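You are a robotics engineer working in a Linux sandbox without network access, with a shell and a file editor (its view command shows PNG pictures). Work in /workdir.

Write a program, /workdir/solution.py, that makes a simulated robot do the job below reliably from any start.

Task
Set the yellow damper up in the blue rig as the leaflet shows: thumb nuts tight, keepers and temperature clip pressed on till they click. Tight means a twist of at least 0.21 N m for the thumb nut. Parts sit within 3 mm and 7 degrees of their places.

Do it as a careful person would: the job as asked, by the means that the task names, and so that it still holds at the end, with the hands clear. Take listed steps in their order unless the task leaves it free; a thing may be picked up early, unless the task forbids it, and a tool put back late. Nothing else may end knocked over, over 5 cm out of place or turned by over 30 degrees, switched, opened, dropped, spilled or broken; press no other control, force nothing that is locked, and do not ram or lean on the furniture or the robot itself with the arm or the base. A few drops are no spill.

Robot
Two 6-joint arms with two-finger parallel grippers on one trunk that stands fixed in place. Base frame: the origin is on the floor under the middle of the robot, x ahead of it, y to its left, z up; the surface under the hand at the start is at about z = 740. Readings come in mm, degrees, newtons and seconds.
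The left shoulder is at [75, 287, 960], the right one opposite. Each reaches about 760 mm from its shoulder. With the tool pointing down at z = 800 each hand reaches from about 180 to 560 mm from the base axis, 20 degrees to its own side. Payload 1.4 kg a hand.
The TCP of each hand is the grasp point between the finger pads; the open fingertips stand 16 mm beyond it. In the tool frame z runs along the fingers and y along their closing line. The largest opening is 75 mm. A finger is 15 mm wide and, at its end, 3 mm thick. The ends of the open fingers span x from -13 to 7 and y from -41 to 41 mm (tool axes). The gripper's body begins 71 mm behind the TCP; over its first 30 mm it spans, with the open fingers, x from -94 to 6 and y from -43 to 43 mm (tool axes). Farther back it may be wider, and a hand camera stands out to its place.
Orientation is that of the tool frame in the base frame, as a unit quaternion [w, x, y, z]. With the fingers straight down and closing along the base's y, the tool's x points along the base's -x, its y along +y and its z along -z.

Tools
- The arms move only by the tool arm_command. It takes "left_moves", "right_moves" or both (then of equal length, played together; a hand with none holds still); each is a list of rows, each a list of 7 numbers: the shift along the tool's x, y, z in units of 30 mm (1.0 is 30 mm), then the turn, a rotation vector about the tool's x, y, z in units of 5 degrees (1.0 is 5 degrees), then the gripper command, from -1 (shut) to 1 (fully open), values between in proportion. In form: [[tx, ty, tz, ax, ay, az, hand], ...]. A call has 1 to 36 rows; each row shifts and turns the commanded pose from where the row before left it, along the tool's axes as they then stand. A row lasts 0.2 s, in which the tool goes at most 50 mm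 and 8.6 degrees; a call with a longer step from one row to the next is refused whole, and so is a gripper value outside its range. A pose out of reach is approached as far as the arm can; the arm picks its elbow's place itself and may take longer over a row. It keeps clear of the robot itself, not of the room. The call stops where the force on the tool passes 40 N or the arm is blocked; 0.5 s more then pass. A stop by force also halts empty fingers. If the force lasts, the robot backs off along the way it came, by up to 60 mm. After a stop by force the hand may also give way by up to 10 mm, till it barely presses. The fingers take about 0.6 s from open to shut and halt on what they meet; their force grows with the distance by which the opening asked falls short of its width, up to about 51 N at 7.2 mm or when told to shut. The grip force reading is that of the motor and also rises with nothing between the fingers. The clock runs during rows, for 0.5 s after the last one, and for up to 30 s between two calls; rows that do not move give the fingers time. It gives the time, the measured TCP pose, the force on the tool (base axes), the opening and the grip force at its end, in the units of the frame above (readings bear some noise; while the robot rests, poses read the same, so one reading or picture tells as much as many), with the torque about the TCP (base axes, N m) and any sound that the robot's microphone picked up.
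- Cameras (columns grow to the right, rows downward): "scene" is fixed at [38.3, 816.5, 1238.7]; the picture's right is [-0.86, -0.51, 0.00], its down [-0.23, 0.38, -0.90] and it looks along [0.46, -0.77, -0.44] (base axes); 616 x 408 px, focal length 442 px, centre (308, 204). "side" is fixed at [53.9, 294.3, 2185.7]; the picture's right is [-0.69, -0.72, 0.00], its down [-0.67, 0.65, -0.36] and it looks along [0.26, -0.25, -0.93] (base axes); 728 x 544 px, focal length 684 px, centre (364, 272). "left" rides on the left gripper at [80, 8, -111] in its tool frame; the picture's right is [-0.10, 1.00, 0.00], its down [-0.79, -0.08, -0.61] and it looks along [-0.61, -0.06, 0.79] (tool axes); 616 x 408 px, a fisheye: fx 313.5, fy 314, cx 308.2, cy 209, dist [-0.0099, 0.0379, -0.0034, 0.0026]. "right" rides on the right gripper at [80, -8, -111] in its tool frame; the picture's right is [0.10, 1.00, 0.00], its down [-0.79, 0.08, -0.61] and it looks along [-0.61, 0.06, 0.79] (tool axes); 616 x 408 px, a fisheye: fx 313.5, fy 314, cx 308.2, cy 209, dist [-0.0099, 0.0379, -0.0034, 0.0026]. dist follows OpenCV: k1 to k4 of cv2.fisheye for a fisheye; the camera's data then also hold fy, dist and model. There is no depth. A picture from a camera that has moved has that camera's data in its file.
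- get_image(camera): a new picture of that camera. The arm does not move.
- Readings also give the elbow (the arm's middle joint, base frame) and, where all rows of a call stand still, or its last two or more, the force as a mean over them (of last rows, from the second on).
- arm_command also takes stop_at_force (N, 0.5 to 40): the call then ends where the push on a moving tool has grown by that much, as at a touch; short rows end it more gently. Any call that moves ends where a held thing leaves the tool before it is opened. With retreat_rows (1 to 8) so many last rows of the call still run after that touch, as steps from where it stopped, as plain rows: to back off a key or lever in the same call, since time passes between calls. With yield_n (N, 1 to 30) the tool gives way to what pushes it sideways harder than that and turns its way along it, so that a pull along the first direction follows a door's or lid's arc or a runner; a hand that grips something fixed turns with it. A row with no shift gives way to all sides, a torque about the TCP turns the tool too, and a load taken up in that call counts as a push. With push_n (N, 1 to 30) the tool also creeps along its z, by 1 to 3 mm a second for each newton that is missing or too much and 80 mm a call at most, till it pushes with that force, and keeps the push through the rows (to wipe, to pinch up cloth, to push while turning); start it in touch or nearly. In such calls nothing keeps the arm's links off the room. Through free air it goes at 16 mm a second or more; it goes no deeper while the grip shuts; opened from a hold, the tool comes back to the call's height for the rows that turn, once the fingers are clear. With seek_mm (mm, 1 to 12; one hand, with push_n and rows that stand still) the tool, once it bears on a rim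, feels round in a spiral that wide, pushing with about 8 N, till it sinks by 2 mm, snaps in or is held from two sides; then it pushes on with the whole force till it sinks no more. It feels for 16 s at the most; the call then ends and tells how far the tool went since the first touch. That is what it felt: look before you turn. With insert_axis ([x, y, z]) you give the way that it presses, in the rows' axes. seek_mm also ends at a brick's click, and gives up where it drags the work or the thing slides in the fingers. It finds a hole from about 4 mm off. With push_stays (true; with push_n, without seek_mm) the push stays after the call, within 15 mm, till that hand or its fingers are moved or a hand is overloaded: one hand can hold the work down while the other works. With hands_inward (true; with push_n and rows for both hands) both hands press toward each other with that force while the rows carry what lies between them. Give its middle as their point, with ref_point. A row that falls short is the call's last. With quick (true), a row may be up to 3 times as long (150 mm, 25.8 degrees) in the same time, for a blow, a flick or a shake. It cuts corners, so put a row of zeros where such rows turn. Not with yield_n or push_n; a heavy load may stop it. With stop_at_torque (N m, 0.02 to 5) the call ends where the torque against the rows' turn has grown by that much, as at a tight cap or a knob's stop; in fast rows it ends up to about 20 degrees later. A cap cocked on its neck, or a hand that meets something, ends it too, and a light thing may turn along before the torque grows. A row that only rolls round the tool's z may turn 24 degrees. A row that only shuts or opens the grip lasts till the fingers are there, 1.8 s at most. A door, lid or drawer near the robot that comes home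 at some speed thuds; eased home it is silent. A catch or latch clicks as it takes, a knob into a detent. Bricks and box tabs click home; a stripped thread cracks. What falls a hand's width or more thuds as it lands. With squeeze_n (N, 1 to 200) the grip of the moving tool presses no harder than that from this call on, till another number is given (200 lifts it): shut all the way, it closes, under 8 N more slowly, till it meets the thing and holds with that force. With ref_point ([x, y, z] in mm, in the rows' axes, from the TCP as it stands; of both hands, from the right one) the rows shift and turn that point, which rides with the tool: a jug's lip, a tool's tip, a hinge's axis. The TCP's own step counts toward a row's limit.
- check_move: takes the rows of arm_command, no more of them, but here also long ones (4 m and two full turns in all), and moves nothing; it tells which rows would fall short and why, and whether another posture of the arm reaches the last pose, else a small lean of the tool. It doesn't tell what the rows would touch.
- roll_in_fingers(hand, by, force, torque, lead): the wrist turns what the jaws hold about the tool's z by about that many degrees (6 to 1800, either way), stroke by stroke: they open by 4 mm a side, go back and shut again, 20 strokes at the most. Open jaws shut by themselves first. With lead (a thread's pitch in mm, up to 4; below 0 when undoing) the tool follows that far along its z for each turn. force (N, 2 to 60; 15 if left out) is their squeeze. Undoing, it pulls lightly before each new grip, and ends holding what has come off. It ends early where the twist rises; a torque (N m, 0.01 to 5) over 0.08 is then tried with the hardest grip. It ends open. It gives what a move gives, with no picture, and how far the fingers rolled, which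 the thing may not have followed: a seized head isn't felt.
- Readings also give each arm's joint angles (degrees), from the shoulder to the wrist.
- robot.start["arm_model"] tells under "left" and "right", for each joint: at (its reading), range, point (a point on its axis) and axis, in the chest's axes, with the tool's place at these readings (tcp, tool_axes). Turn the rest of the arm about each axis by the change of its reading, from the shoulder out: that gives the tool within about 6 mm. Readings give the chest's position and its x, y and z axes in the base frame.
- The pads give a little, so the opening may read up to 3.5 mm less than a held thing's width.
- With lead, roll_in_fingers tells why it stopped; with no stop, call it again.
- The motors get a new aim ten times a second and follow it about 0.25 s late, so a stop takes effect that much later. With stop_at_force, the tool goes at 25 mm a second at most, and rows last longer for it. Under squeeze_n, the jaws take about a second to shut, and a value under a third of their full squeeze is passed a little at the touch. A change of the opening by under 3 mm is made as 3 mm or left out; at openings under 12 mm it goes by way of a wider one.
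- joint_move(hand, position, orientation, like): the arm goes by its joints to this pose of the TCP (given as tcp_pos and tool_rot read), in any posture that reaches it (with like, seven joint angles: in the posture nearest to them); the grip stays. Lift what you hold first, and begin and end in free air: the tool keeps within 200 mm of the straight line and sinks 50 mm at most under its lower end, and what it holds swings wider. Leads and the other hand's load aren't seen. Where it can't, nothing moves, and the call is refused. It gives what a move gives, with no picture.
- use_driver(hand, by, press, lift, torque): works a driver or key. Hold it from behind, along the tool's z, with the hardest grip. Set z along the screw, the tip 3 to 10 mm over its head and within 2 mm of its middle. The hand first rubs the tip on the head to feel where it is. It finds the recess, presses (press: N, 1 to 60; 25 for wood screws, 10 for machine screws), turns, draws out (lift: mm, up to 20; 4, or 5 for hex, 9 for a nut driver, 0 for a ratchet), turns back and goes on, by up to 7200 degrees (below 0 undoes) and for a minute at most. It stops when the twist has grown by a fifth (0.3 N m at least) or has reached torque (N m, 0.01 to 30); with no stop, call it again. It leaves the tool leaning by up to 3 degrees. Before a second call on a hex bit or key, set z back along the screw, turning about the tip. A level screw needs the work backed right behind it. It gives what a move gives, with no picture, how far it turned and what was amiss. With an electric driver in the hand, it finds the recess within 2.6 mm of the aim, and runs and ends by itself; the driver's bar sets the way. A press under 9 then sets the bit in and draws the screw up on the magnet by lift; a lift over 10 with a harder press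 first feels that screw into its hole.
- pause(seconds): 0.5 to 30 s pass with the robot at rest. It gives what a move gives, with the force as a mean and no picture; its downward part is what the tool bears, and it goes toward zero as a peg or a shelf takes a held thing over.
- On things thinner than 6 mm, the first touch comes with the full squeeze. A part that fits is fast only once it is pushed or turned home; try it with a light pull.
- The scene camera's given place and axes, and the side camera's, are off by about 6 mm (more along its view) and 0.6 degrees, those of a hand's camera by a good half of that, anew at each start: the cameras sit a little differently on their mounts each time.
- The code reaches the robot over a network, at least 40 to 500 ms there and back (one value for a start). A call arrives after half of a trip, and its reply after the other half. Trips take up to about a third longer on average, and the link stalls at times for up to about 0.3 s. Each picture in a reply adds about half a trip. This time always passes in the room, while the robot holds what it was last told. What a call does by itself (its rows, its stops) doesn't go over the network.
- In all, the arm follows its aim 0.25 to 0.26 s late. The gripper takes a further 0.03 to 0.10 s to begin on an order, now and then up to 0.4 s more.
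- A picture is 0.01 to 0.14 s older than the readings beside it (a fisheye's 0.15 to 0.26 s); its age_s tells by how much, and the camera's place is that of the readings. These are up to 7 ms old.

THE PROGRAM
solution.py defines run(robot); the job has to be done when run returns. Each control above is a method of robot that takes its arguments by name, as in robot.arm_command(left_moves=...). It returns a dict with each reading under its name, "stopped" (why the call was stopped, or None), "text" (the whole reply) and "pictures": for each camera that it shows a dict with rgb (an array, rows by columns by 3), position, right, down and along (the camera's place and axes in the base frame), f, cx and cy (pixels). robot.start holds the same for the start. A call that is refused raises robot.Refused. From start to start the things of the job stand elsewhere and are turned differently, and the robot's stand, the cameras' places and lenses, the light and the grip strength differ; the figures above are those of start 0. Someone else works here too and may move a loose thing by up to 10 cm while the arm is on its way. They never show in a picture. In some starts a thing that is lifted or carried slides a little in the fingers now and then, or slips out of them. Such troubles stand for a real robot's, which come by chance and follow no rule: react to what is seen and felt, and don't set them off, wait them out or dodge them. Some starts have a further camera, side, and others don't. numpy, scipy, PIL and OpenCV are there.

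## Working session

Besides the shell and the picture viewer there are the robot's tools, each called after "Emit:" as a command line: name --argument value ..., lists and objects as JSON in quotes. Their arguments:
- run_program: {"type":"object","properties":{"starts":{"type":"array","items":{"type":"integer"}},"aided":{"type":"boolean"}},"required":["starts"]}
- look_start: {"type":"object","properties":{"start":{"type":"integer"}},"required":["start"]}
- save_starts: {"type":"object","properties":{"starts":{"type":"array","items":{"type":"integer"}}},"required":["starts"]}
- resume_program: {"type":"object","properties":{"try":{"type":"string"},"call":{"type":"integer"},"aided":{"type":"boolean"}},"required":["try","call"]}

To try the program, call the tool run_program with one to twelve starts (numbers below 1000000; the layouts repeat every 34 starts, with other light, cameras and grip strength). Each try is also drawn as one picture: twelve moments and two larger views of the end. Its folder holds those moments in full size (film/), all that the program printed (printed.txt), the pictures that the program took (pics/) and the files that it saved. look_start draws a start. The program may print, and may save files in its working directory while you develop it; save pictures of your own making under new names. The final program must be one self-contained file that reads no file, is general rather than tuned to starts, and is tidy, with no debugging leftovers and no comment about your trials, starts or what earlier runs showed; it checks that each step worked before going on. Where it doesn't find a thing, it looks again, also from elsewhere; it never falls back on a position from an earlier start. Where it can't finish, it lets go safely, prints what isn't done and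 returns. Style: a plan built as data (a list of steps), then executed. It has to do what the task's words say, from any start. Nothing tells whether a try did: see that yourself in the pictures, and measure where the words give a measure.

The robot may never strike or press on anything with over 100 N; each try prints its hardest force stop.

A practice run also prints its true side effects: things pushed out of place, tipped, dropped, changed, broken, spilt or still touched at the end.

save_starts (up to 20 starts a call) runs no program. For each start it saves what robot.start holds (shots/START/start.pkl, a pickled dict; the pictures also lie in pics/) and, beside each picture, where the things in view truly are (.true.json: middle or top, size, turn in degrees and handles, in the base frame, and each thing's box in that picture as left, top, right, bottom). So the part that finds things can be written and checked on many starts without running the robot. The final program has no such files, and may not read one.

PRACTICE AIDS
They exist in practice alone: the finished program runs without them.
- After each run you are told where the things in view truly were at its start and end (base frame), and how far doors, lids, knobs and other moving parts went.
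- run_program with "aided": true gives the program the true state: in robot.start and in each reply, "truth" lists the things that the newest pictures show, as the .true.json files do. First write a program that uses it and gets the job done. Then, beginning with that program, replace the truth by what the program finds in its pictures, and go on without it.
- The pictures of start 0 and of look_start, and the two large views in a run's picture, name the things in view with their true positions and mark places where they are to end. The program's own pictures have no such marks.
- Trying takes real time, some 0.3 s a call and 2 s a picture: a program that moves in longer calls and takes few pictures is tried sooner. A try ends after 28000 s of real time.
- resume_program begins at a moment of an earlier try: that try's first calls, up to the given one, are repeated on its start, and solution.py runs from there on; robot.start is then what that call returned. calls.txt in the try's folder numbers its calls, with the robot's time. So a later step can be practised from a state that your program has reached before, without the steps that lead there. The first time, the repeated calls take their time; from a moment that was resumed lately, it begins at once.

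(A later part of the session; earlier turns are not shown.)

```bash
cd /workdir && grep -vE " (rig|held|base) step" runs/021_start0/log.txt | cut -c1-170; python vw.py 021_start0 "(515,-22.2)" | grep -v base | cut -c1-75 | awk '{printf "%s\n",$0}' | sed 's/  */ /g'
```

```text
[84 162] == load cell on its pad left 5.78 9.60 True pitch 30.00 at [ 0.  0. 36.]
[87 170] pick look step [-0.51  0.51  0.14  0.    0.    0.09] sup 0.59 n 370
[100 187] shut 9.00 9.60 [-2.8   0.11 -0.21  0.15  0.53  0.11]
[115 206] dip [-0.22  0.16  0.  ] [ 4.26  0.05  0.2  -0.1 ] -> [-1.5   1.73 -8.68] [-4.   0.5 -2. ]
[116 208] down [-0.02  0.93 -0.18  0.18  0.1   0.06] [-0.1 -1.3  2.8]
[121 214] after step [0.11 0.53 0.13 0.04 0.04 0.02] sup 0.73 n 348 [([515.0, 156.0, 795.0], -90.0, 0, [760.0, 831.0])]
[121 214] checkpoint c1
[121 214] == crosshead on the carriage right 3.75 56.00 True pitch 15.00 at [  0. -12.  14.]
[125 226] pick look step [ 2.39 -0.53 -0.58 -0.    0.    0.01] sup 0.72 n 327
[128 232] shut 55.50 56.00 [-0.3   0.51 -0.41 -0.02 -0.   -0.24]
[150 264] dip [-0.14 -0.91  0.  ] [ 4.1  -0.26  0.06  0.27] -> [ 1.74  0.25 -0.02] [-2.5 -0.6  3.1]
[161 277] dip [-0.3  -0.48  0.  ] [ 5.03  0.05 -0.13  0.4 ] -> [ 1.5   0.75 -9.96] [-1.8 -0.6 -1.1]
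[162 278] down [ 2.64  1.39  1.06 -0.01 -0.59 -0.16] [ 4.8  0.2 -2.1]
[167 284] after step [-0.25  0.27 -0.04 -0.23  0.13  0.07] sup 0.86 n 230 [([515.0, -137.0, 795.0], -90.0, 0, [760.0, 831.0])]
[167 284] checkpoint c2
[167 284] == spacer on the load cell pin left 2.86 29 True pitch 22.50 at [ 0.  0. 11.]
[171 298] pick look step [ 0.42  0.4   0.4  -0.    0.   -0.  ] sup 0.77 n 156
[174 302] shut 28.80 29 [ 0.87  0.38 -0.35  0.19 -0.16  0.09]
[184 317] dip [ 0.43 -0.18  0.  ] [ 4.59  0.04 -0.35 -0.2 ] -> [ -2.29   0.68 -14.82] [-1.3  1.3  0.4]
[185 320] down [-1.4   0.29  0.77  0.17  0.32  0.13] [0.6 0.  0.4]
[190 326] after step [-0.55 -0.2  -0.49  0.01  0.01  0.  ] sup 0.47 n 76 [([514.0, 125.0, 786.0], 81.0, 0, [780.0, 792.0]), ([398.0, -213.0, 746.0], -94.0, 0, [740.0, 752
[190 326] checkpoint c3
[190 326] == spacer on the crosshead pin right 2.96 29 True pitch 22.50 at [ 0.  0. 11.]
[194 339] pick look step [ 1.06 -0.1   0.1  -0.    0.    0.  ] sup 0.74 n 157
[199 346] shut 28.50 29 [ 0.46  0.11 -0.42  0.22 -0.18  0.09]
[222 376] dip [ 1.46 -1.18  0.  ] [ 2.97  0.05  0.   -0.39] -> [ 4.08 -0.33  0.61] [-4.4 -0.9  4.8]
[235 391] dip [-0.97 -0.52  0.  ] [ 2.04 -0.11  0.45  0.02] -> [1.65 0.83 0.39] [-2.  -0.1  4.9]
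[247 405] dip [1.14 0.84 0.  ] [ 5.42  0.36 -0.72  0.25] -> [3.74 1.23 1.38] [-3.9 -0.9  4.5]
[255 415] dip [ 0.35 -0.18  0.  ] [ 1.81 -0.16  0.11  0.19] -> [-2.24 -2.72 -6.82] [0.8 0.1 0.6]
[256 418] down [-0.79 -1.31  1.41 -0.23  0.38 -0.34] [-0.1 -0.7  2.8]
[261 424] after step [-0.08  0.4  -0.31  0.02  0.04 -0.  ] sup 0.56 n 77 [([514.0, 125.0, 786.0], 81.0, 0, [780.0, 792.0]), ([515.0, -124.0, 786.0], -93.0, 0, [780.0, 792
[261 424] checkpoint c4
[261 424] == damper on both pins left 5.73 36 True pitch 30.00 at [ 0. 35. 15.]
[265 441] pick look step [ 1.59 -1.16  0.15 -0.    0.   -0.04] sup 0.64 n 443
[269 447] shut 35.50 36 [ 1.01 -0.08  0.31  0.17 -0.05  0.17]
[282 465] dip [ 0.42 -0.34  0.  ] [3.83 0.02 0.01 0.05] -> [-1.43  0.91 -5.72] [-3.5  0.9 -4.5]
[297 485] dip [ 0.7  -0.07  0.  ] [ 4.74 -0.11 -0.12  0.26] -> [-0.14  0.91  0.28] [-2.   0.3 -3.6]
[297 485] down [-0.14  0.91  0.28  0.24  0.4   0.31] [-2.   0.3 -3.6]
[306 500] after step [-0.39  0.61  0.58  0.25  0.06  0.47] sup 0.71 n 438 [([514.0, 1.0, 802.0], -89.0, 0, [784.0, 820.0])]
[306 500] after step [-0.39  0.61  0.58  0.25  0.06  0.47] sup 0.71 n 438 [([514.0, 1.0, 802.0], -89.0, 0, [784.0, 820.0])]
[306 500] checkpoint c5
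[306 500] == bush in the eye on the load cell pin left 6.26 29 True pitch 37.50 at [ 0.  0. 28.]
[309 506] pick look step [ 0.45  0.87 -0.16 -0.    0.   -0.  ] sup 0.60 n 197
[316 516] shut 28.00 29 [-0.48 -0.27 -0.78 -0.07  0.26  0.11]
[327 531] dip [0.42 0.32 0.  ] [ 4.27  0.29 -0.42 -0.27] -> [ 0.73  0.58 -2.33] [-3.2  0.4  4.6]
[333 538] dip [ 0.19 -0.06  0.  ] [ 4.1   0.06 -0.2  -0.2 ] -> [ 0.61 -0.48 -7.65] [-0.6  0.8  1. ]
[334 540] down [ 1.09 -1.12  3.33 -0.17  0.25  0.18] [0.9 0.8 0.8]
[339 546] after step [-1.38  0.74  0.99 -0.04  0.03  0.  ] sup 0.61 n 115 [([513.0, 125.0, 806.0], 0.0, 0, [793.0, 820.0]), ([413.0, -89.0, 753.0], -24.0, 0, [740.0, 767.
[339 546] checkpoint c6
[339 546] == bush in the eye on the crosshead pin right 2.93 29 True pitch 22.50 at [ 0.  0. 24.]
[343 561] pick look step [ 0.67  0.05  0.19 -0.    0.   -0.  ] sup 0.57 n 192
[346 566] shut 27.50 29 [ 0.78 -0.86 -0.2   0.02 -0.36 -0.29]
[361 585] dip [-0.2  -0.32  0.  ] [4.94 0.02 0.05 0.19] -> [-1.73 -0.97 -8.03] [0.4 0.9 1.3]
[362 587] down [-0.22 -0.57  3.52  0.06  0.32 -0.24] [-0.3  0.6  3. ]
[367 593] after step [-0.32 -0.8   0.52  0.02  0.02 -0.  ] sup 0.58 n 108 [([513.0, 125.0, 806.0], 0.0, 0, [793.0, 820.0]), ([515.0, -125.0, 806.0], -25.0, 0, [793.0, 820
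[367 593] checkpoint c7
[367 593] == washer on the load cell pin left 5.94 32 True pitch 0.00 at [0. 0. 6.]
[371 605] pick look step [ 0.69 -0.2   0.06  0.    0.    0.  ] sup 0.41 n 141
[374 610] shut 30.80 32 [-0.37 -0.19  0.    0.22  0.09 -0.3 ]
[387 630] dip [ 0.03 -0.28  0.  ] [3.31 0.04 0.36 0.11] -> [ -0.02  -0.27 -11.22] [-2.8  1.1  1.4]
[388 632] down [-0.07 -0.32  0.58  0.18  0.18  0.06] [ 5.4 -1.2  1.6]
[393 637] after step [-0.09 -0.48  0.05  0.1  -0.09  0.  ] sup 0.76 n 103 [([514.0, 125.0, 821.0], -180.0, 0, [820.0, 823.0]), ([446.0, 285.0, 760.0], -57.0, 0, [759.0, 7
[393 637] checkpoint c8
[393 637] == washer on the crosshead pin left 18.01 32 True pitch 45.00 at [0. 0. 3.]
[397 648] pick look step [-0.1  -0.61 -0.77 -0.    0.   -0.  ] sup 0.65 n 137
[404 658] shut 30.00 32 [-0.78  0.77 -0.37  0.37  0.26 -0.09]
[415 675] dip [ 0.36 -0.21  0.  ] [ 2.3   0.04  0.08 -0.  ] -> [-0.91  0.28 -6.34] [-1.1  2.4  0.3]
[416 677] down [ 0.17 -0.44  0.35 -0.   -0.18 -0.2 ] [ 1.9 -1.   3.9]
[421 682] after step [ 1.2  -1.17  0.42  0.12  0.17  0.01] sup 0.61 n 95 [([514.0, 125.0, 821.0], 179.0, 0, [820.0, 823.0]), ([515.0, -125.0, 821.0], -150.0, 0, [820.0, 8
[421 682] checkpoint c9
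87 pick look load cell [-0.44 1.06 0.64 0.21 0. 0. ] sup 0.59 eye [
104 held load cell [ 0.4 0.49 -0.07 -0.31 0.97 1. ] sup 0.71 eye [-105
109 held load cell [0.05 0.31 0.88 0.11 0.23 0. ] sup 0.70 eye [-107. 74
121 after load cell [0.12 0.31 0.66 0.02 0.06 0. ] sup 0.73 eye [-108. 7
125 pick look crosshead [ 2.13 -0.51 -0.08 0.16 0. 0. ] sup 0.72 eye 
132 held crosshead [ 1.02 -0.38 0.69 0.41 0.17 0. ] sup 0.78 eye [ 11
136 held crosshead [ 0.57 0.8 -0.53 -0.23 0.14 0. ] sup 0.80 eye [ 10
153 held crosshead [-0.57 -0.74 0.03 0.11 0.22 0. ] sup 0.80 eye [ 11
167 after crosshead [-0.15 -0.28 0.51 0.07 0.26 0. ] sup 0.86 eye [ 
171 pick look spacer [-0.27 0.54 0.4 -0. 0. 0. ] sup 0.77 eye [-9
178 held spacer [-1.77 0.09 0.27 -0. 0.94 0. ] sup 0.78 eye [-108. 
181 held spacer [-0.74 1.1 0.89 -0. 0.38 0. ] sup 0.76 eye [-109. 
190 after spacer [ 0.82 -0.08 -0.49 -0. 0.01 0. ] sup 0.47 eye [-113. 
194 pick look spacer [ 0.83 -0.1 0.1 0. 0. 0. ] sup 0.74 eye [-1
203 held spacer [-1.64 -0.71 1.26 0. 1.29 1. ] sup 0.71 eye [-114. 
207 held spacer [-1.67 -0.33 1.26 0. 0.49 1. ] sup 0.72 eye [-115. 
225 held spacer [-1.17 -1.4 0.91 0. 0.59 0. ] sup 0.74 eye [-116. 
238 held spacer [-2.38 -0.49 0.62 0. 0.96 2. ] sup 0.78 eye [-119. 
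250 held spacer [-2.04 -1.34 0.9 0. 0.45 1. ] sup 0.76 eye [-119. 
261 after spacer [-0.27 -0.45 -0.31 0. 0.05 0. ] sup 0.56 eye [-123. 
265 pick look damper [ 1.01 -1.27 0.15 0.09 0. 0. ] sup 0.64 eye [ 
273 held damper [ 0.15 -1.79 2.11 0.14 0.34 0. ] sup 0.62 eye [ 11. 16
276 held damper [-0.01 0.33 0.89 -0.11 0.15 0. ] sup 0.63 eye [ 12. 16
288 held damper [-0.05 1.25 1.03 -0.12 0.12 0. ] sup 0.56 eye [ 12. 16
306 after damper [ 0.05 -0.33 0.58 -0.46 0.25 0. ] sup 0.71 eye [ 6. 1
306 after damper [ 0.05 -0.33 0.58 -0.46 0.25 0. ] sup 0.71 eye [-37. 
309 pick look bush [ 0.7 1.28 0.34 -0. 0. 0. ] sup 0.60 eye [-112
320 held bush [ 0.13 0.33 0.77 -0. 0.77 0. ] sup 0.62 eye [-56. 120.
323 held bush [ 0.59 0.87 -0.37 0. 0.21 1. ] sup 0.65 eye [-57. 121.
330 held bush [0.1 0.65 0.09 0. 0.21 1. ] sup 0.64 eye [-57. 121. 69.]
339 after bush [-0.23 1.23 0.79 0. 0.05 0. ] sup 0.61 eye [-59. 121
343 pick look bush [ 0.64 -0.18 0.69 -0. 0. 0. ] sup 0.57 eye [-120
350 held bush [-0.86 0.62 0.52 -0. 0.56 1. ] sup 0.61 eye [-116. -4
355 held bush [-1.58 -0.38 0.49 -0. 0.65 0. ] sup 0.65 eye [-115. -4
367 after bush [-0.83 -0.75 0.32 -0. 0.03 0. ] sup 0.58 eye [-121. -
371 pick look washer [ 0.83 -0.2 0.56 0. 0. 0. ] sup 0.41 eye [-8
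378 held washer [-0.6 -0.46 0.6 -0. 1.52 1. ] sup 0.74 eye [ 49. 6
382 held washer [ 0.74 -0.34 0.57 -0. 0.12 1. ] sup 0.76 eye [ 52. 6
393 after washer [-0.21 -0.17 -0.15 0. 0.13 0. ] sup 0.76 eye [ 51. 
397 pick look washer [ 0.12 -0.67 -0.27 0. 0. 0. ] sup 0.65 eye [-1
408 held washer [-0.55 1.09 -0.97 0. 0.42 0. ] sup 0.67 eye [-89. 10
411 held washer [0.7 0.98 0.82 0. 0.4 1. ] sup 0.66 eye [-90. 105. 26
421 after washer [ 0.59 -0.4 0.22 0. 0.2 0. ] sup 0.61 eye [-92. 1
```

```bash
cd /workdir && wc -l src/*.py *.py && cat build.sh && cat solution.py
```

```text
    79 src/a_geom.py
   107 src/b_arm.py
   132 src/c_shape.py
    73 src/d_models.py
   139 src/d_parts.py
   140 src/e_view.py
   175 src/f_hand.py
   122 src/g_calibrate.py
   135 src/h_find.py
   188 src/i_plan.py
    38 src/j_steps.py
   207 src/k_bench.py
    40 ba.py
    38 ba2.py
    31 c1.py
     6 c1x.py
    12 c2.py
    31 c3.py
     4 c4.py
    41 c5.py
    25 col.py
    15 cr.py
     9 crop.py
     8 cu.py
     9 d1.py
    28 d2.py
    15 d3.py
    15 d4.py
    50 dev.py
    55 dv.py
   199 e1.py
     6 ed.py
    29 ex.py
    14 f1.py
    23 g1.py
    10 g2.py
    70 g3.py
    10 g4.py
    11 g5.py
     8 g6.py
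    34 g7.py
     9 h1.py
    17 k0.py
    27 k1.py
    43 kin.py
    14 kp.py
    14 l1.py
    16 lib_cam.py
    26 lp.py
    20 m1.py
    47 m2.py
    12 o1.py
    64 off.py
    64 opt_look.py
    62 p1.py
    25 p2.py
    37 p3.py
    43 p4.py
    18 p5.py
    31 p6.py
    31 pl.py
     9 plot.py
    17 r1.py
     7 r2.py
    18 r3.py
     6 s1.py
    12 s2.py
    16 s3.py
    11 sh.py
  1535 sol.py
     5 solution.py
    12 t0.py
    11 t1.py
    12 t2.py
    16 t3.py
     7 t4.py
    17 t5.py
    26 vw.py
  4738 total
#!/bin/bash
cd /workdir; cat src/[a-y]_*.py > sol.py
import sys; sys.path.insert(0,'/workdir')
from ex import *
def run(robot):
    b=restore(robot,'/workdir/runs/020_start0/c0.pkl')
    for i in range(9): simple(b,i)
```

```bash
cd /workdir && cat src/a_geom.py src/b_arm.py src/f_hand.py
```

```text
import copy
import functools
import itertools
from dataclasses import dataclass, field

import cv2
import numpy as np
from scipy import ndimage
from scipy.optimize import least_squares
from scipy.spatial.transform import Rotation

# ---------------------------------------------------------------- geometry (mm, degrees)

X, Y, Z = np.eye(3)


def turn(axis, degrees):
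    """Rotation matrix about a unit axis."""
    return cv2.Rodrigues(np.radians(degrees) * np.asarray(axis, float))[0]


def frame(position=(0, 0, 0), rotation=None):
    """A 4 x 4 pose."""
    pose = np.eye(4)
    pose[:3, 3] = position
    if rotation is not None:
        pose[:3, :3] = rotation
    return pose


def flat(x, y, z, yaw=0.0):
    """An upright pose."""
    return frame((x, y, z), turn(Z, yaw))


def inverse(pose):
    return frame(-pose[:3, :3].T @ pose[:3, 3], pose[:3, :3].T)


def apply(pose, points):
    return np.asarray(points, float) @ pose[:3, :3].T + pose[:3, 3]


def shifted(pose, shift):
    return frame(pose[:3, 3] + shift, pose[:3, :3])


def nudged(pose, step, about=None):
    """The pose moved by step = (shift, rotation vector), turning about a point."""
    about = pose[:3, 3] if about is None else about
    rotation = turn(step[3:], 1.0)
    return frame(rotation @ (pose[:3, 3] - about) + about + step[:3], rotation @ pose[:3, :3])


def rotation_vector(rotation):
    return np.degrees(Rotation.from_matrix(rotation).as_rotvec())


def difference(pose, origin):
    """The step that nudges origin onto pose."""
    return np.r_[pose[:3, 3] - origin[:3, 3], rotation_vector(pose[:3, :3] @ origin[:3, :3].T)]


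def yaw_of(pose):
    return np.degrees(np.arctan2(pose[1, 0] - pose[0, 1], pose[0, 0] + pose[1, 1]))


def tilt_of(pose):
    return np.degrees(np.arccos(np.clip(pose[2, 2], -1, 1)))


def wrap(degrees, period=360.0):
    return (degrees + period / 2) % period - period / 2


def norm(vector):
    return np.linalg.norm(vector, axis=-1)


# ---------------------------------------------------------------- arm kinematics

SIDES = {"left": 1.0, "right": -1.0}
LOWEST = np.array([-148.0, -88.0, 13.8, -88.0, 2.0, -118.0])
HIGHEST = np.array([173.0, 118.0, 175.0, 88.0, 178.0, 118.0])
UPPER_ARM, FOREARM, FOREARM_BEND, WRIST_LINK = 264.0, np.hypot(245, 60), np.arctan2(60, 245), 74.0
WRIST_IN_TOOL = np.array([-44.0, 0.0, -166.3])


def dot(first, second):
    return (first * second).sum(-1, keepdims=True)


def shoulder(side):
    return np.array([60.0, 300.0 * side, 960.0])


def skeleton(side, joints):
    """For joint angles (..., 6): the tool's poses, a point on each joint's axis, and those axes."""
    q1, q2, q3, q4, q5, q6 = np.moveaxis(np.radians(joints)[..., None], -2, 0)
    out = X * np.cos(q1) - side * Y * np.sin(q1)
    across = np.cross(Z, out)

    def raised(angle):
        return out * np.sin(angle) + Z * np.cos(angle)

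    base = shoulder(side) + 20 * out
    elbow = base + UPPER_ARM * raised(q2)
    cuff = elbow + FOREARM * raised(q2 + q3 - FOREARM_BEND)
    link, back = raised(q2 + q3 + q4), raised(q2 + q3 + q4 + np.pi / 2)
    wrist = cuff + WRIST_LINK * link
    z = link * np.sin(q5) - side * across * np.cos(q5)
    x = back * np.cos(q6) - side * np.cross(z, back) * np.sin(q6)
    poses = np.zeros(x.shape[:-1] + (4, 4))
    poses[..., :3, :] = np.stack([x, np.cross(z, x), z, wrist - WRIST_IN_TOOL[0] * x - WRIST_IN_TOOL[2] * z], -1)
    poses[..., 3, 3] = 1
    return (poses, np.stack([base - 20 * out, base, elbow, cuff, wrist, wrist], -2),
            np.stack([0 * out - side * Z, across, across, across, -side * back, -side * z], -2))


def forward(side, joints):
    return skeleton(side, joints)[0]


def backward(side, poses):
    """Joint angles for tool poses (..., 4, 4). Out of reach, the elbow comes out overstretched."""
    x, z = poses[..., :3, 0], poses[..., :3, 2]
    reach = poses[..., :3, 3] + WRIST_IN_TOOL[0] * x + WRIST_IN_TOOL[2] * z - shoulder(side)
    radius = norm(reach[..., :2])[..., None]
    out = reach * (1, 1, 0) / radius
    pitch = np.arctan2(dot(z, out), z[..., 2:]) % (2 * np.pi)
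    q5 = np.arccos(np.clip(-side * dot(z, np.cross(Z, out)), -1, 1))
    far, high = radius - 20 - WRIST_LINK * np.sin(pitch), reach[..., 2:] - WRIST_LINK * np.cos(pitch)
    cosine = (far ** 2 + high ** 2 - UPPER_ARM ** 2 - FOREARM ** 2) / (2 * UPPER_ARM * FOREARM)
    bend = np.arccos(np.clip(cosine, -1, 1)) - np.maximum(cosine - 1, 0)
    q2 = np.arctan2(far, high) - np.arctan2(FOREARM * np.sin(bend), UPPER_ARM + FOREARM * np.cos(bend))
    q3 = bend + FOREARM_BEND
    back = out * np.cos(pitch) - Z * np.sin(pitch)
    q6 = -side * np.arctan2(dot(np.cross(back, x), z), dot(back, x))
    q1 = -side * np.arctan2(out[..., 1:2], out[..., :1])
    return np.degrees(np.concatenate([q1, q2, q3, pitch - q2 - q3, q5, q6], -1))


def slack(joints):
    """Degrees to the nearest joint limit, or to where the upper arm leans on the chest."""
    room = np.minimum(joints - LOWEST, HIGHEST - joints)
    room[..., 1] = np.minimum(room[..., 1], joints[..., 1] + 22)
    room[..., 2] = np.minimum((joints[..., 2] - LOWEST[2] - 8) / 2, HIGHEST[2] - joints[..., 2])
    return room.min(-1)


def trunk_gap(poses):
    """How far tool poses in the base frame are from where the arm refuses to go."""
    balls = np.array([(73, 0, -127, 13), (-22, 0, -35, 42), (-30, 0, -84, 58)])
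    centres = poses[..., ::2, :3] @ balls[:, :3].T + poses[..., ::2, 3:] - ((172,), (871,))
    return (np.linalg.norm(np.maximum(centres, 0), axis=-2) - balls[:, 3]).min(-1)


def jacobian(side, joints, point):
    """How a point of the tool shifts (mm) and turns (degrees) for a degree of each joint."""
    pose, points, axes = skeleton(side, joints)
    return np.c_[np.radians(np.cross(axes, apply(pose, point) - points)), axes].T


def gravity_torques(side, joints):
    """About what each joint bears of the arm's own weight (N m)."""
    poses, points, axes = skeleton(side, joints)
    centres = [(points[..., j, :] + points[..., j + 1, :]) / 2 for j in (1, 2, 3)]
    centres += [points[..., 4, :] + along * poses[..., :3, 2] for along in (20, 80)]
    torques = np.zeros(np.shape(joints))
    for last, (mass, centre) in enumerate(zip((1.4, 1.0, 0.45, 0.4, 0.7), centres), 2):
        moments = np.cross(centre[..., None, :] - points, -9.81e-3 * mass * Z)
        torques[..., :last] += dot(moments, axes)[..., :last, 0]
    return torques


def pointing(yaw=0.0, pitch=0.0):
    """Tool rotation: fingers down, then swung by pitch toward the heading yaw."""
    return turn(Z, yaw) @ turn(Y, -pitch) @ np.diag([-1.0, 1.0, -1.0])


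def heading(side, position):
    """The direction from the shoulder to a place."""
    offset = np.asarray(position)[:2] - shoulder(side)[:2]
    return np.degrees(np.arctan2(offset[1], offset[0]))


# ---------------------------------------------------------------- one hand

STIFFNESS = np.radians([80, 80, 80, 10, 10, 10])         # N m for a degree by which a joint trails its command
FRICTION = np.array([0.38, 0.5, 0.5, 0.7, 0.74, 0.64])   # how far each joint trails when it bears nothing
RUBBING = np.array([0, 0.08, 0.08, 0, 0, 0])             # and how much farther for each N m
PLAY = np.array([0.16, 0.07, 0.04, 0.07, 0.08, 0.07])    # how far each link trails its motor
JERK = np.array([0.05, 0.25, 0.45, 0.05, 0.05, 0.05])    # the least that each joint moves by
SHOULDER = np.eye(6)[1]
MOST_ROWS = 36


class Hand:
    """An arm with its gripper and camera. Poses are true ones, as far as they are calibrated;
    joint angles are as the motors read them."""

    def __init__(self, robot, name):
        self.robot, self.name, self.side = robot, name, SIDES[name]
        self.base, self.offsets, self.sag = frame(), np.zeros(6), np.zeros(6)
        self.links = self.wood = None
        self.take_readings(robot.start)
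        self.mount = inverse(forward(self.side, self.joints)) @ given_camera_pose(robot.start["pictures"][name])
        self.aim, self.aim_is_known, self.drag = self.joints, False, np.zeros(6)
        self.load, self.touching = np.zeros(6), False
        self.opening = FULL_OPENING

    def take_readings(self, reply):
        joints = np.delete(reply[self.name + "_joint angles"], 2)
        miss = reply[self.name + "_tcp_pos"] - forward(self.side, joints)[:3, 3]
        self.joints = joints + np.linalg.pinv(jacobian(self.side, joints, np.zeros(3))[:3]) @ miss
        self.links = np.clip(self.joints if self.links is None else self.links, self.joints - PLAY, self.joints + PLAY)
        self.force = np.array(reply[self.name + "_ft_force"], float)
        self.torque = np.array(reply[self.name + "_wrist_torque"], float)
        self.width = reply[self.name + "_grip_width"]
        self.reply = reply

    def pose_at(self, links):
        return self.base @ forward(self.side, links + self.offsets + self.sag * gravity_torques(self.side, links))

    def joints_for(self, poses):
        joints = backward(self.side, inverse(self.base) @ poses) - self.offsets
        return joints - self.sag * gravity_torques(self.side, joints)

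    @property
    def pose(self):
        return self.pose_at(self.links)

    def friction(self, joints):
        return FRICTION + RUBBING * np.abs(gravity_torques(self.side, joints))

    def look(self):
        self.take_readings(self.robot.pause(seconds=0.5))
        view = View(self.robot.get_image(camera=self.name)["pictures"][self.name], self.pose @ self.mount)
        view.hand, view.links = self, self.links
        self.hide_fingers(view)
        return view

    def hide_fingers(self, view):
        view.free[4:-4, 4:-4] = 1
        for piece in finger_pieces(self.width):
            view.blank_out(apply(view.pose @ inverse(self.mount), piece), 2)

    def fix_aim(self):
        """Gives an absolute command, so that the relative rows start from a known one."""
        if not self.aim_is_known:
            pose = forward(self.side, self.joints)
            x, y, z, w = Rotation.from_matrix(pose[:3, :3]).as_quat()
            self.aim, self.drag = self.joints, np.zeros(6)
            self.take_readings(self.robot.joint_move(
                hand=self.name, position=pose[:3, 3].tolist(), orientation=[w, x, y, z],
                like=np.insert(self.joints, 2, 0).tolist()))
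            self.aim_is_known = True

    def command(self, aims, hold=0, **options):
        """Plays commanded joint angles, one set a row. Returns why it stopped early, or None."""
        poses, rows = forward(self.side, np.vstack([self.aim, *aims] + [aims[-1]] * hold)), []
        for start, end in zip(poses, poses[1:]):
            step = difference(inverse(start) @ end, frame())
            count = int(max(norm(step[:3]) / 48, norm(step[3:]) / 8.3)) + 1
            for done in range(count):
                shift = turn(step[3:], -done / count) @ step[:3]
                rows.append(np.r_[shift / count / 30, step[3:] / count / 5, 2 * self.opening / FULL_OPENING - 1].tolist())
        for first in range(0, len(rows), MOST_ROWS):
            moves = {self.name + "_moves": rows[first:first + MOST_ROWS]}
            self.take_readings(self.robot.arm_command(**moves, **options))
            if self.reply["stopped"]:
                self.aim, self.aim_is_known, self.drag = self.joints, False, np.zeros(6)
                return self.reply["stopped"]
        self.aim = aims[-1]
        return None

    def follow(self, path, hold=0, touching=False, **options):
        """Moves through joint angles, one set a row, leading each joint by its friction and load.
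        touching: the hand may end up bearing on something."""
        if not self.touching:
            self.load = np.clip(self.aim - self.joints - self.drag * self.friction(self.joints), -6, 6)
        self.touching, aims = touching, []
        for previous, joints in zip([self.joints, *path], path):
            self.drag = np.clip(self.drag + 8 * (joints - previous), -1, 1)
            aims.append(np.clip(joints + self.load + self.drag * self.friction(joints), LOWEST + 1, HIGHEST - 1))
        return self.command(aims, hold, **options)

    def swing(self, joints, hold=0):
        """Goes to joint angles, all joints in step."""
        return self.follow(paced(self.side, [self.joints, joints]), hold)

    def slide(self, pose, stride=4.0, hold=0, **options):
        """Goes straight to a pose, stride mm a row."""
        start = self.pose
        step = difference(pose, start)
        count = int(max(norm(step[:3]), 2 * norm(step[3:])) / stride) + 1
        path = self.joints_for(np.array([nudged(start, step * done / count) for done in range(count + 1)]))
        return self.follow(path[1:] + self.joints - path[0], hold, **options)

    def set_grip(self, opening, hold=0, **options):
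        self.opening = opening
        return self.command([self.aim], hold, **options)

    def home_in(self, pose, point, tolerance, tries=6):
        """Brings a point of the tool to where it is at pose, the last bit by the joints that move finely.
        tolerance: along and about the three axes."""
        weights = 1 / np.array(tolerance)
        for _ in range(tries):
            miss = weights * difference(pose @ frame(point), self.pose @ frame(point))
            if np.abs(miss).max() < 1:
                return True
            slopes = weights[:, None] * jacobian(self.side, self.joints, point)
            choices = []
            for moving in np.array([(1, *pair, 1, 1, 1) for pair in itertools.product((0, 1), repeat=2)]):
                step = np.linalg.solve((slopes * moving).T @ (slopes * moving) + np.eye(6), (slopes * moving).T @ miss)
                choices.append((norm(miss - slopes @ step) ** 2 + norm(slopes * JERK * moving).sum() ** 2 / 8, step))
            step = min(choices, key=lambda choice: choice[0])[1]
            step = np.where(np.abs(step) > 0.03, step, 0)
            slack_taken = np.sign(step) * PLAY - (self.joints - self.links) * (step != 0)
            self.follow([self.joints + step + slack_taken], 2)
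        return False

    def dip_line(self, point):
        """How a point of the tool moves for each mm that the shoulder lowers it, and the degrees that takes."""
        slope = self.base[:3, :3] @ jacobian(self.side, self.joints, point)[:3, 1]
        return slope / -slope[2], 1 / -slope[2]

    def dip(self, point, z):
        """Lowers a point of the tool toward the height z by the shoulder alone, since the elbow moves in
        jerks. It presses with a few newtons on what it meets. Returns the height reached."""
        def height():
            return apply(self.pose, point)[2]

        step = SHOULDER * self.dip_line(point)[1]
        self.follow(self.joints + np.linspace(0, height() - z, 5)[1:, None] * step, 2, touching=True)
        if height() > z + 2:
            self.command([self.aim + min(height() - z, 6) * step], 2)
        return height()

    def lead_for(self, force, point, torque=(0, 0, 0)):
        """By how much the command has to lead the joints for a point of the tool to exert a force and a torque."""
        slopes = jacobian(self.side, self.joints, point)
        return (np.degrees(slopes[:3]).T @ force / 1000 + slopes[3:].T @ torque) / STIFFNESS

    def relax(self, hold=1):
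        """Commands the joints to where they are, so that the hand neither bears nor presses."""
        self.fix_aim()
        self.load, self.drag, self.touching = np.zeros(6), np.zeros(6), True
        self.command(np.linspace(self.aim, self.joints, 3)[1:], hold)


def paced(side, corners, stride=28.0, twist=5.0):
    """Joint angles along a line of corners, evenly spaced for the tool, slower at both ends."""
    path = np.vstack([np.linspace(start, end, 4, endpoint=False) for start, end in zip(corners, corners[1:])] + [corners[-1]])
    poses = forward(side, path)
    steps = np.array([difference(*pair) for pair in zip(poses[1:], poses)])
    rows = np.r_[0, np.cumsum(np.maximum(norm(steps[:, :3]) / stride, norm(steps[:, 3:]) / twist) + 1e-9)]
    pace = np.r_[0.3, 0.7, np.ones(max(int(np.ceil(rows[-1])) - 1, 0)), 0.7, 0.3]
    return np.stack([np.interp(np.cumsum(pace) / pace.sum() * rows[-1], rows, joint) for joint in path.T], -1)
```

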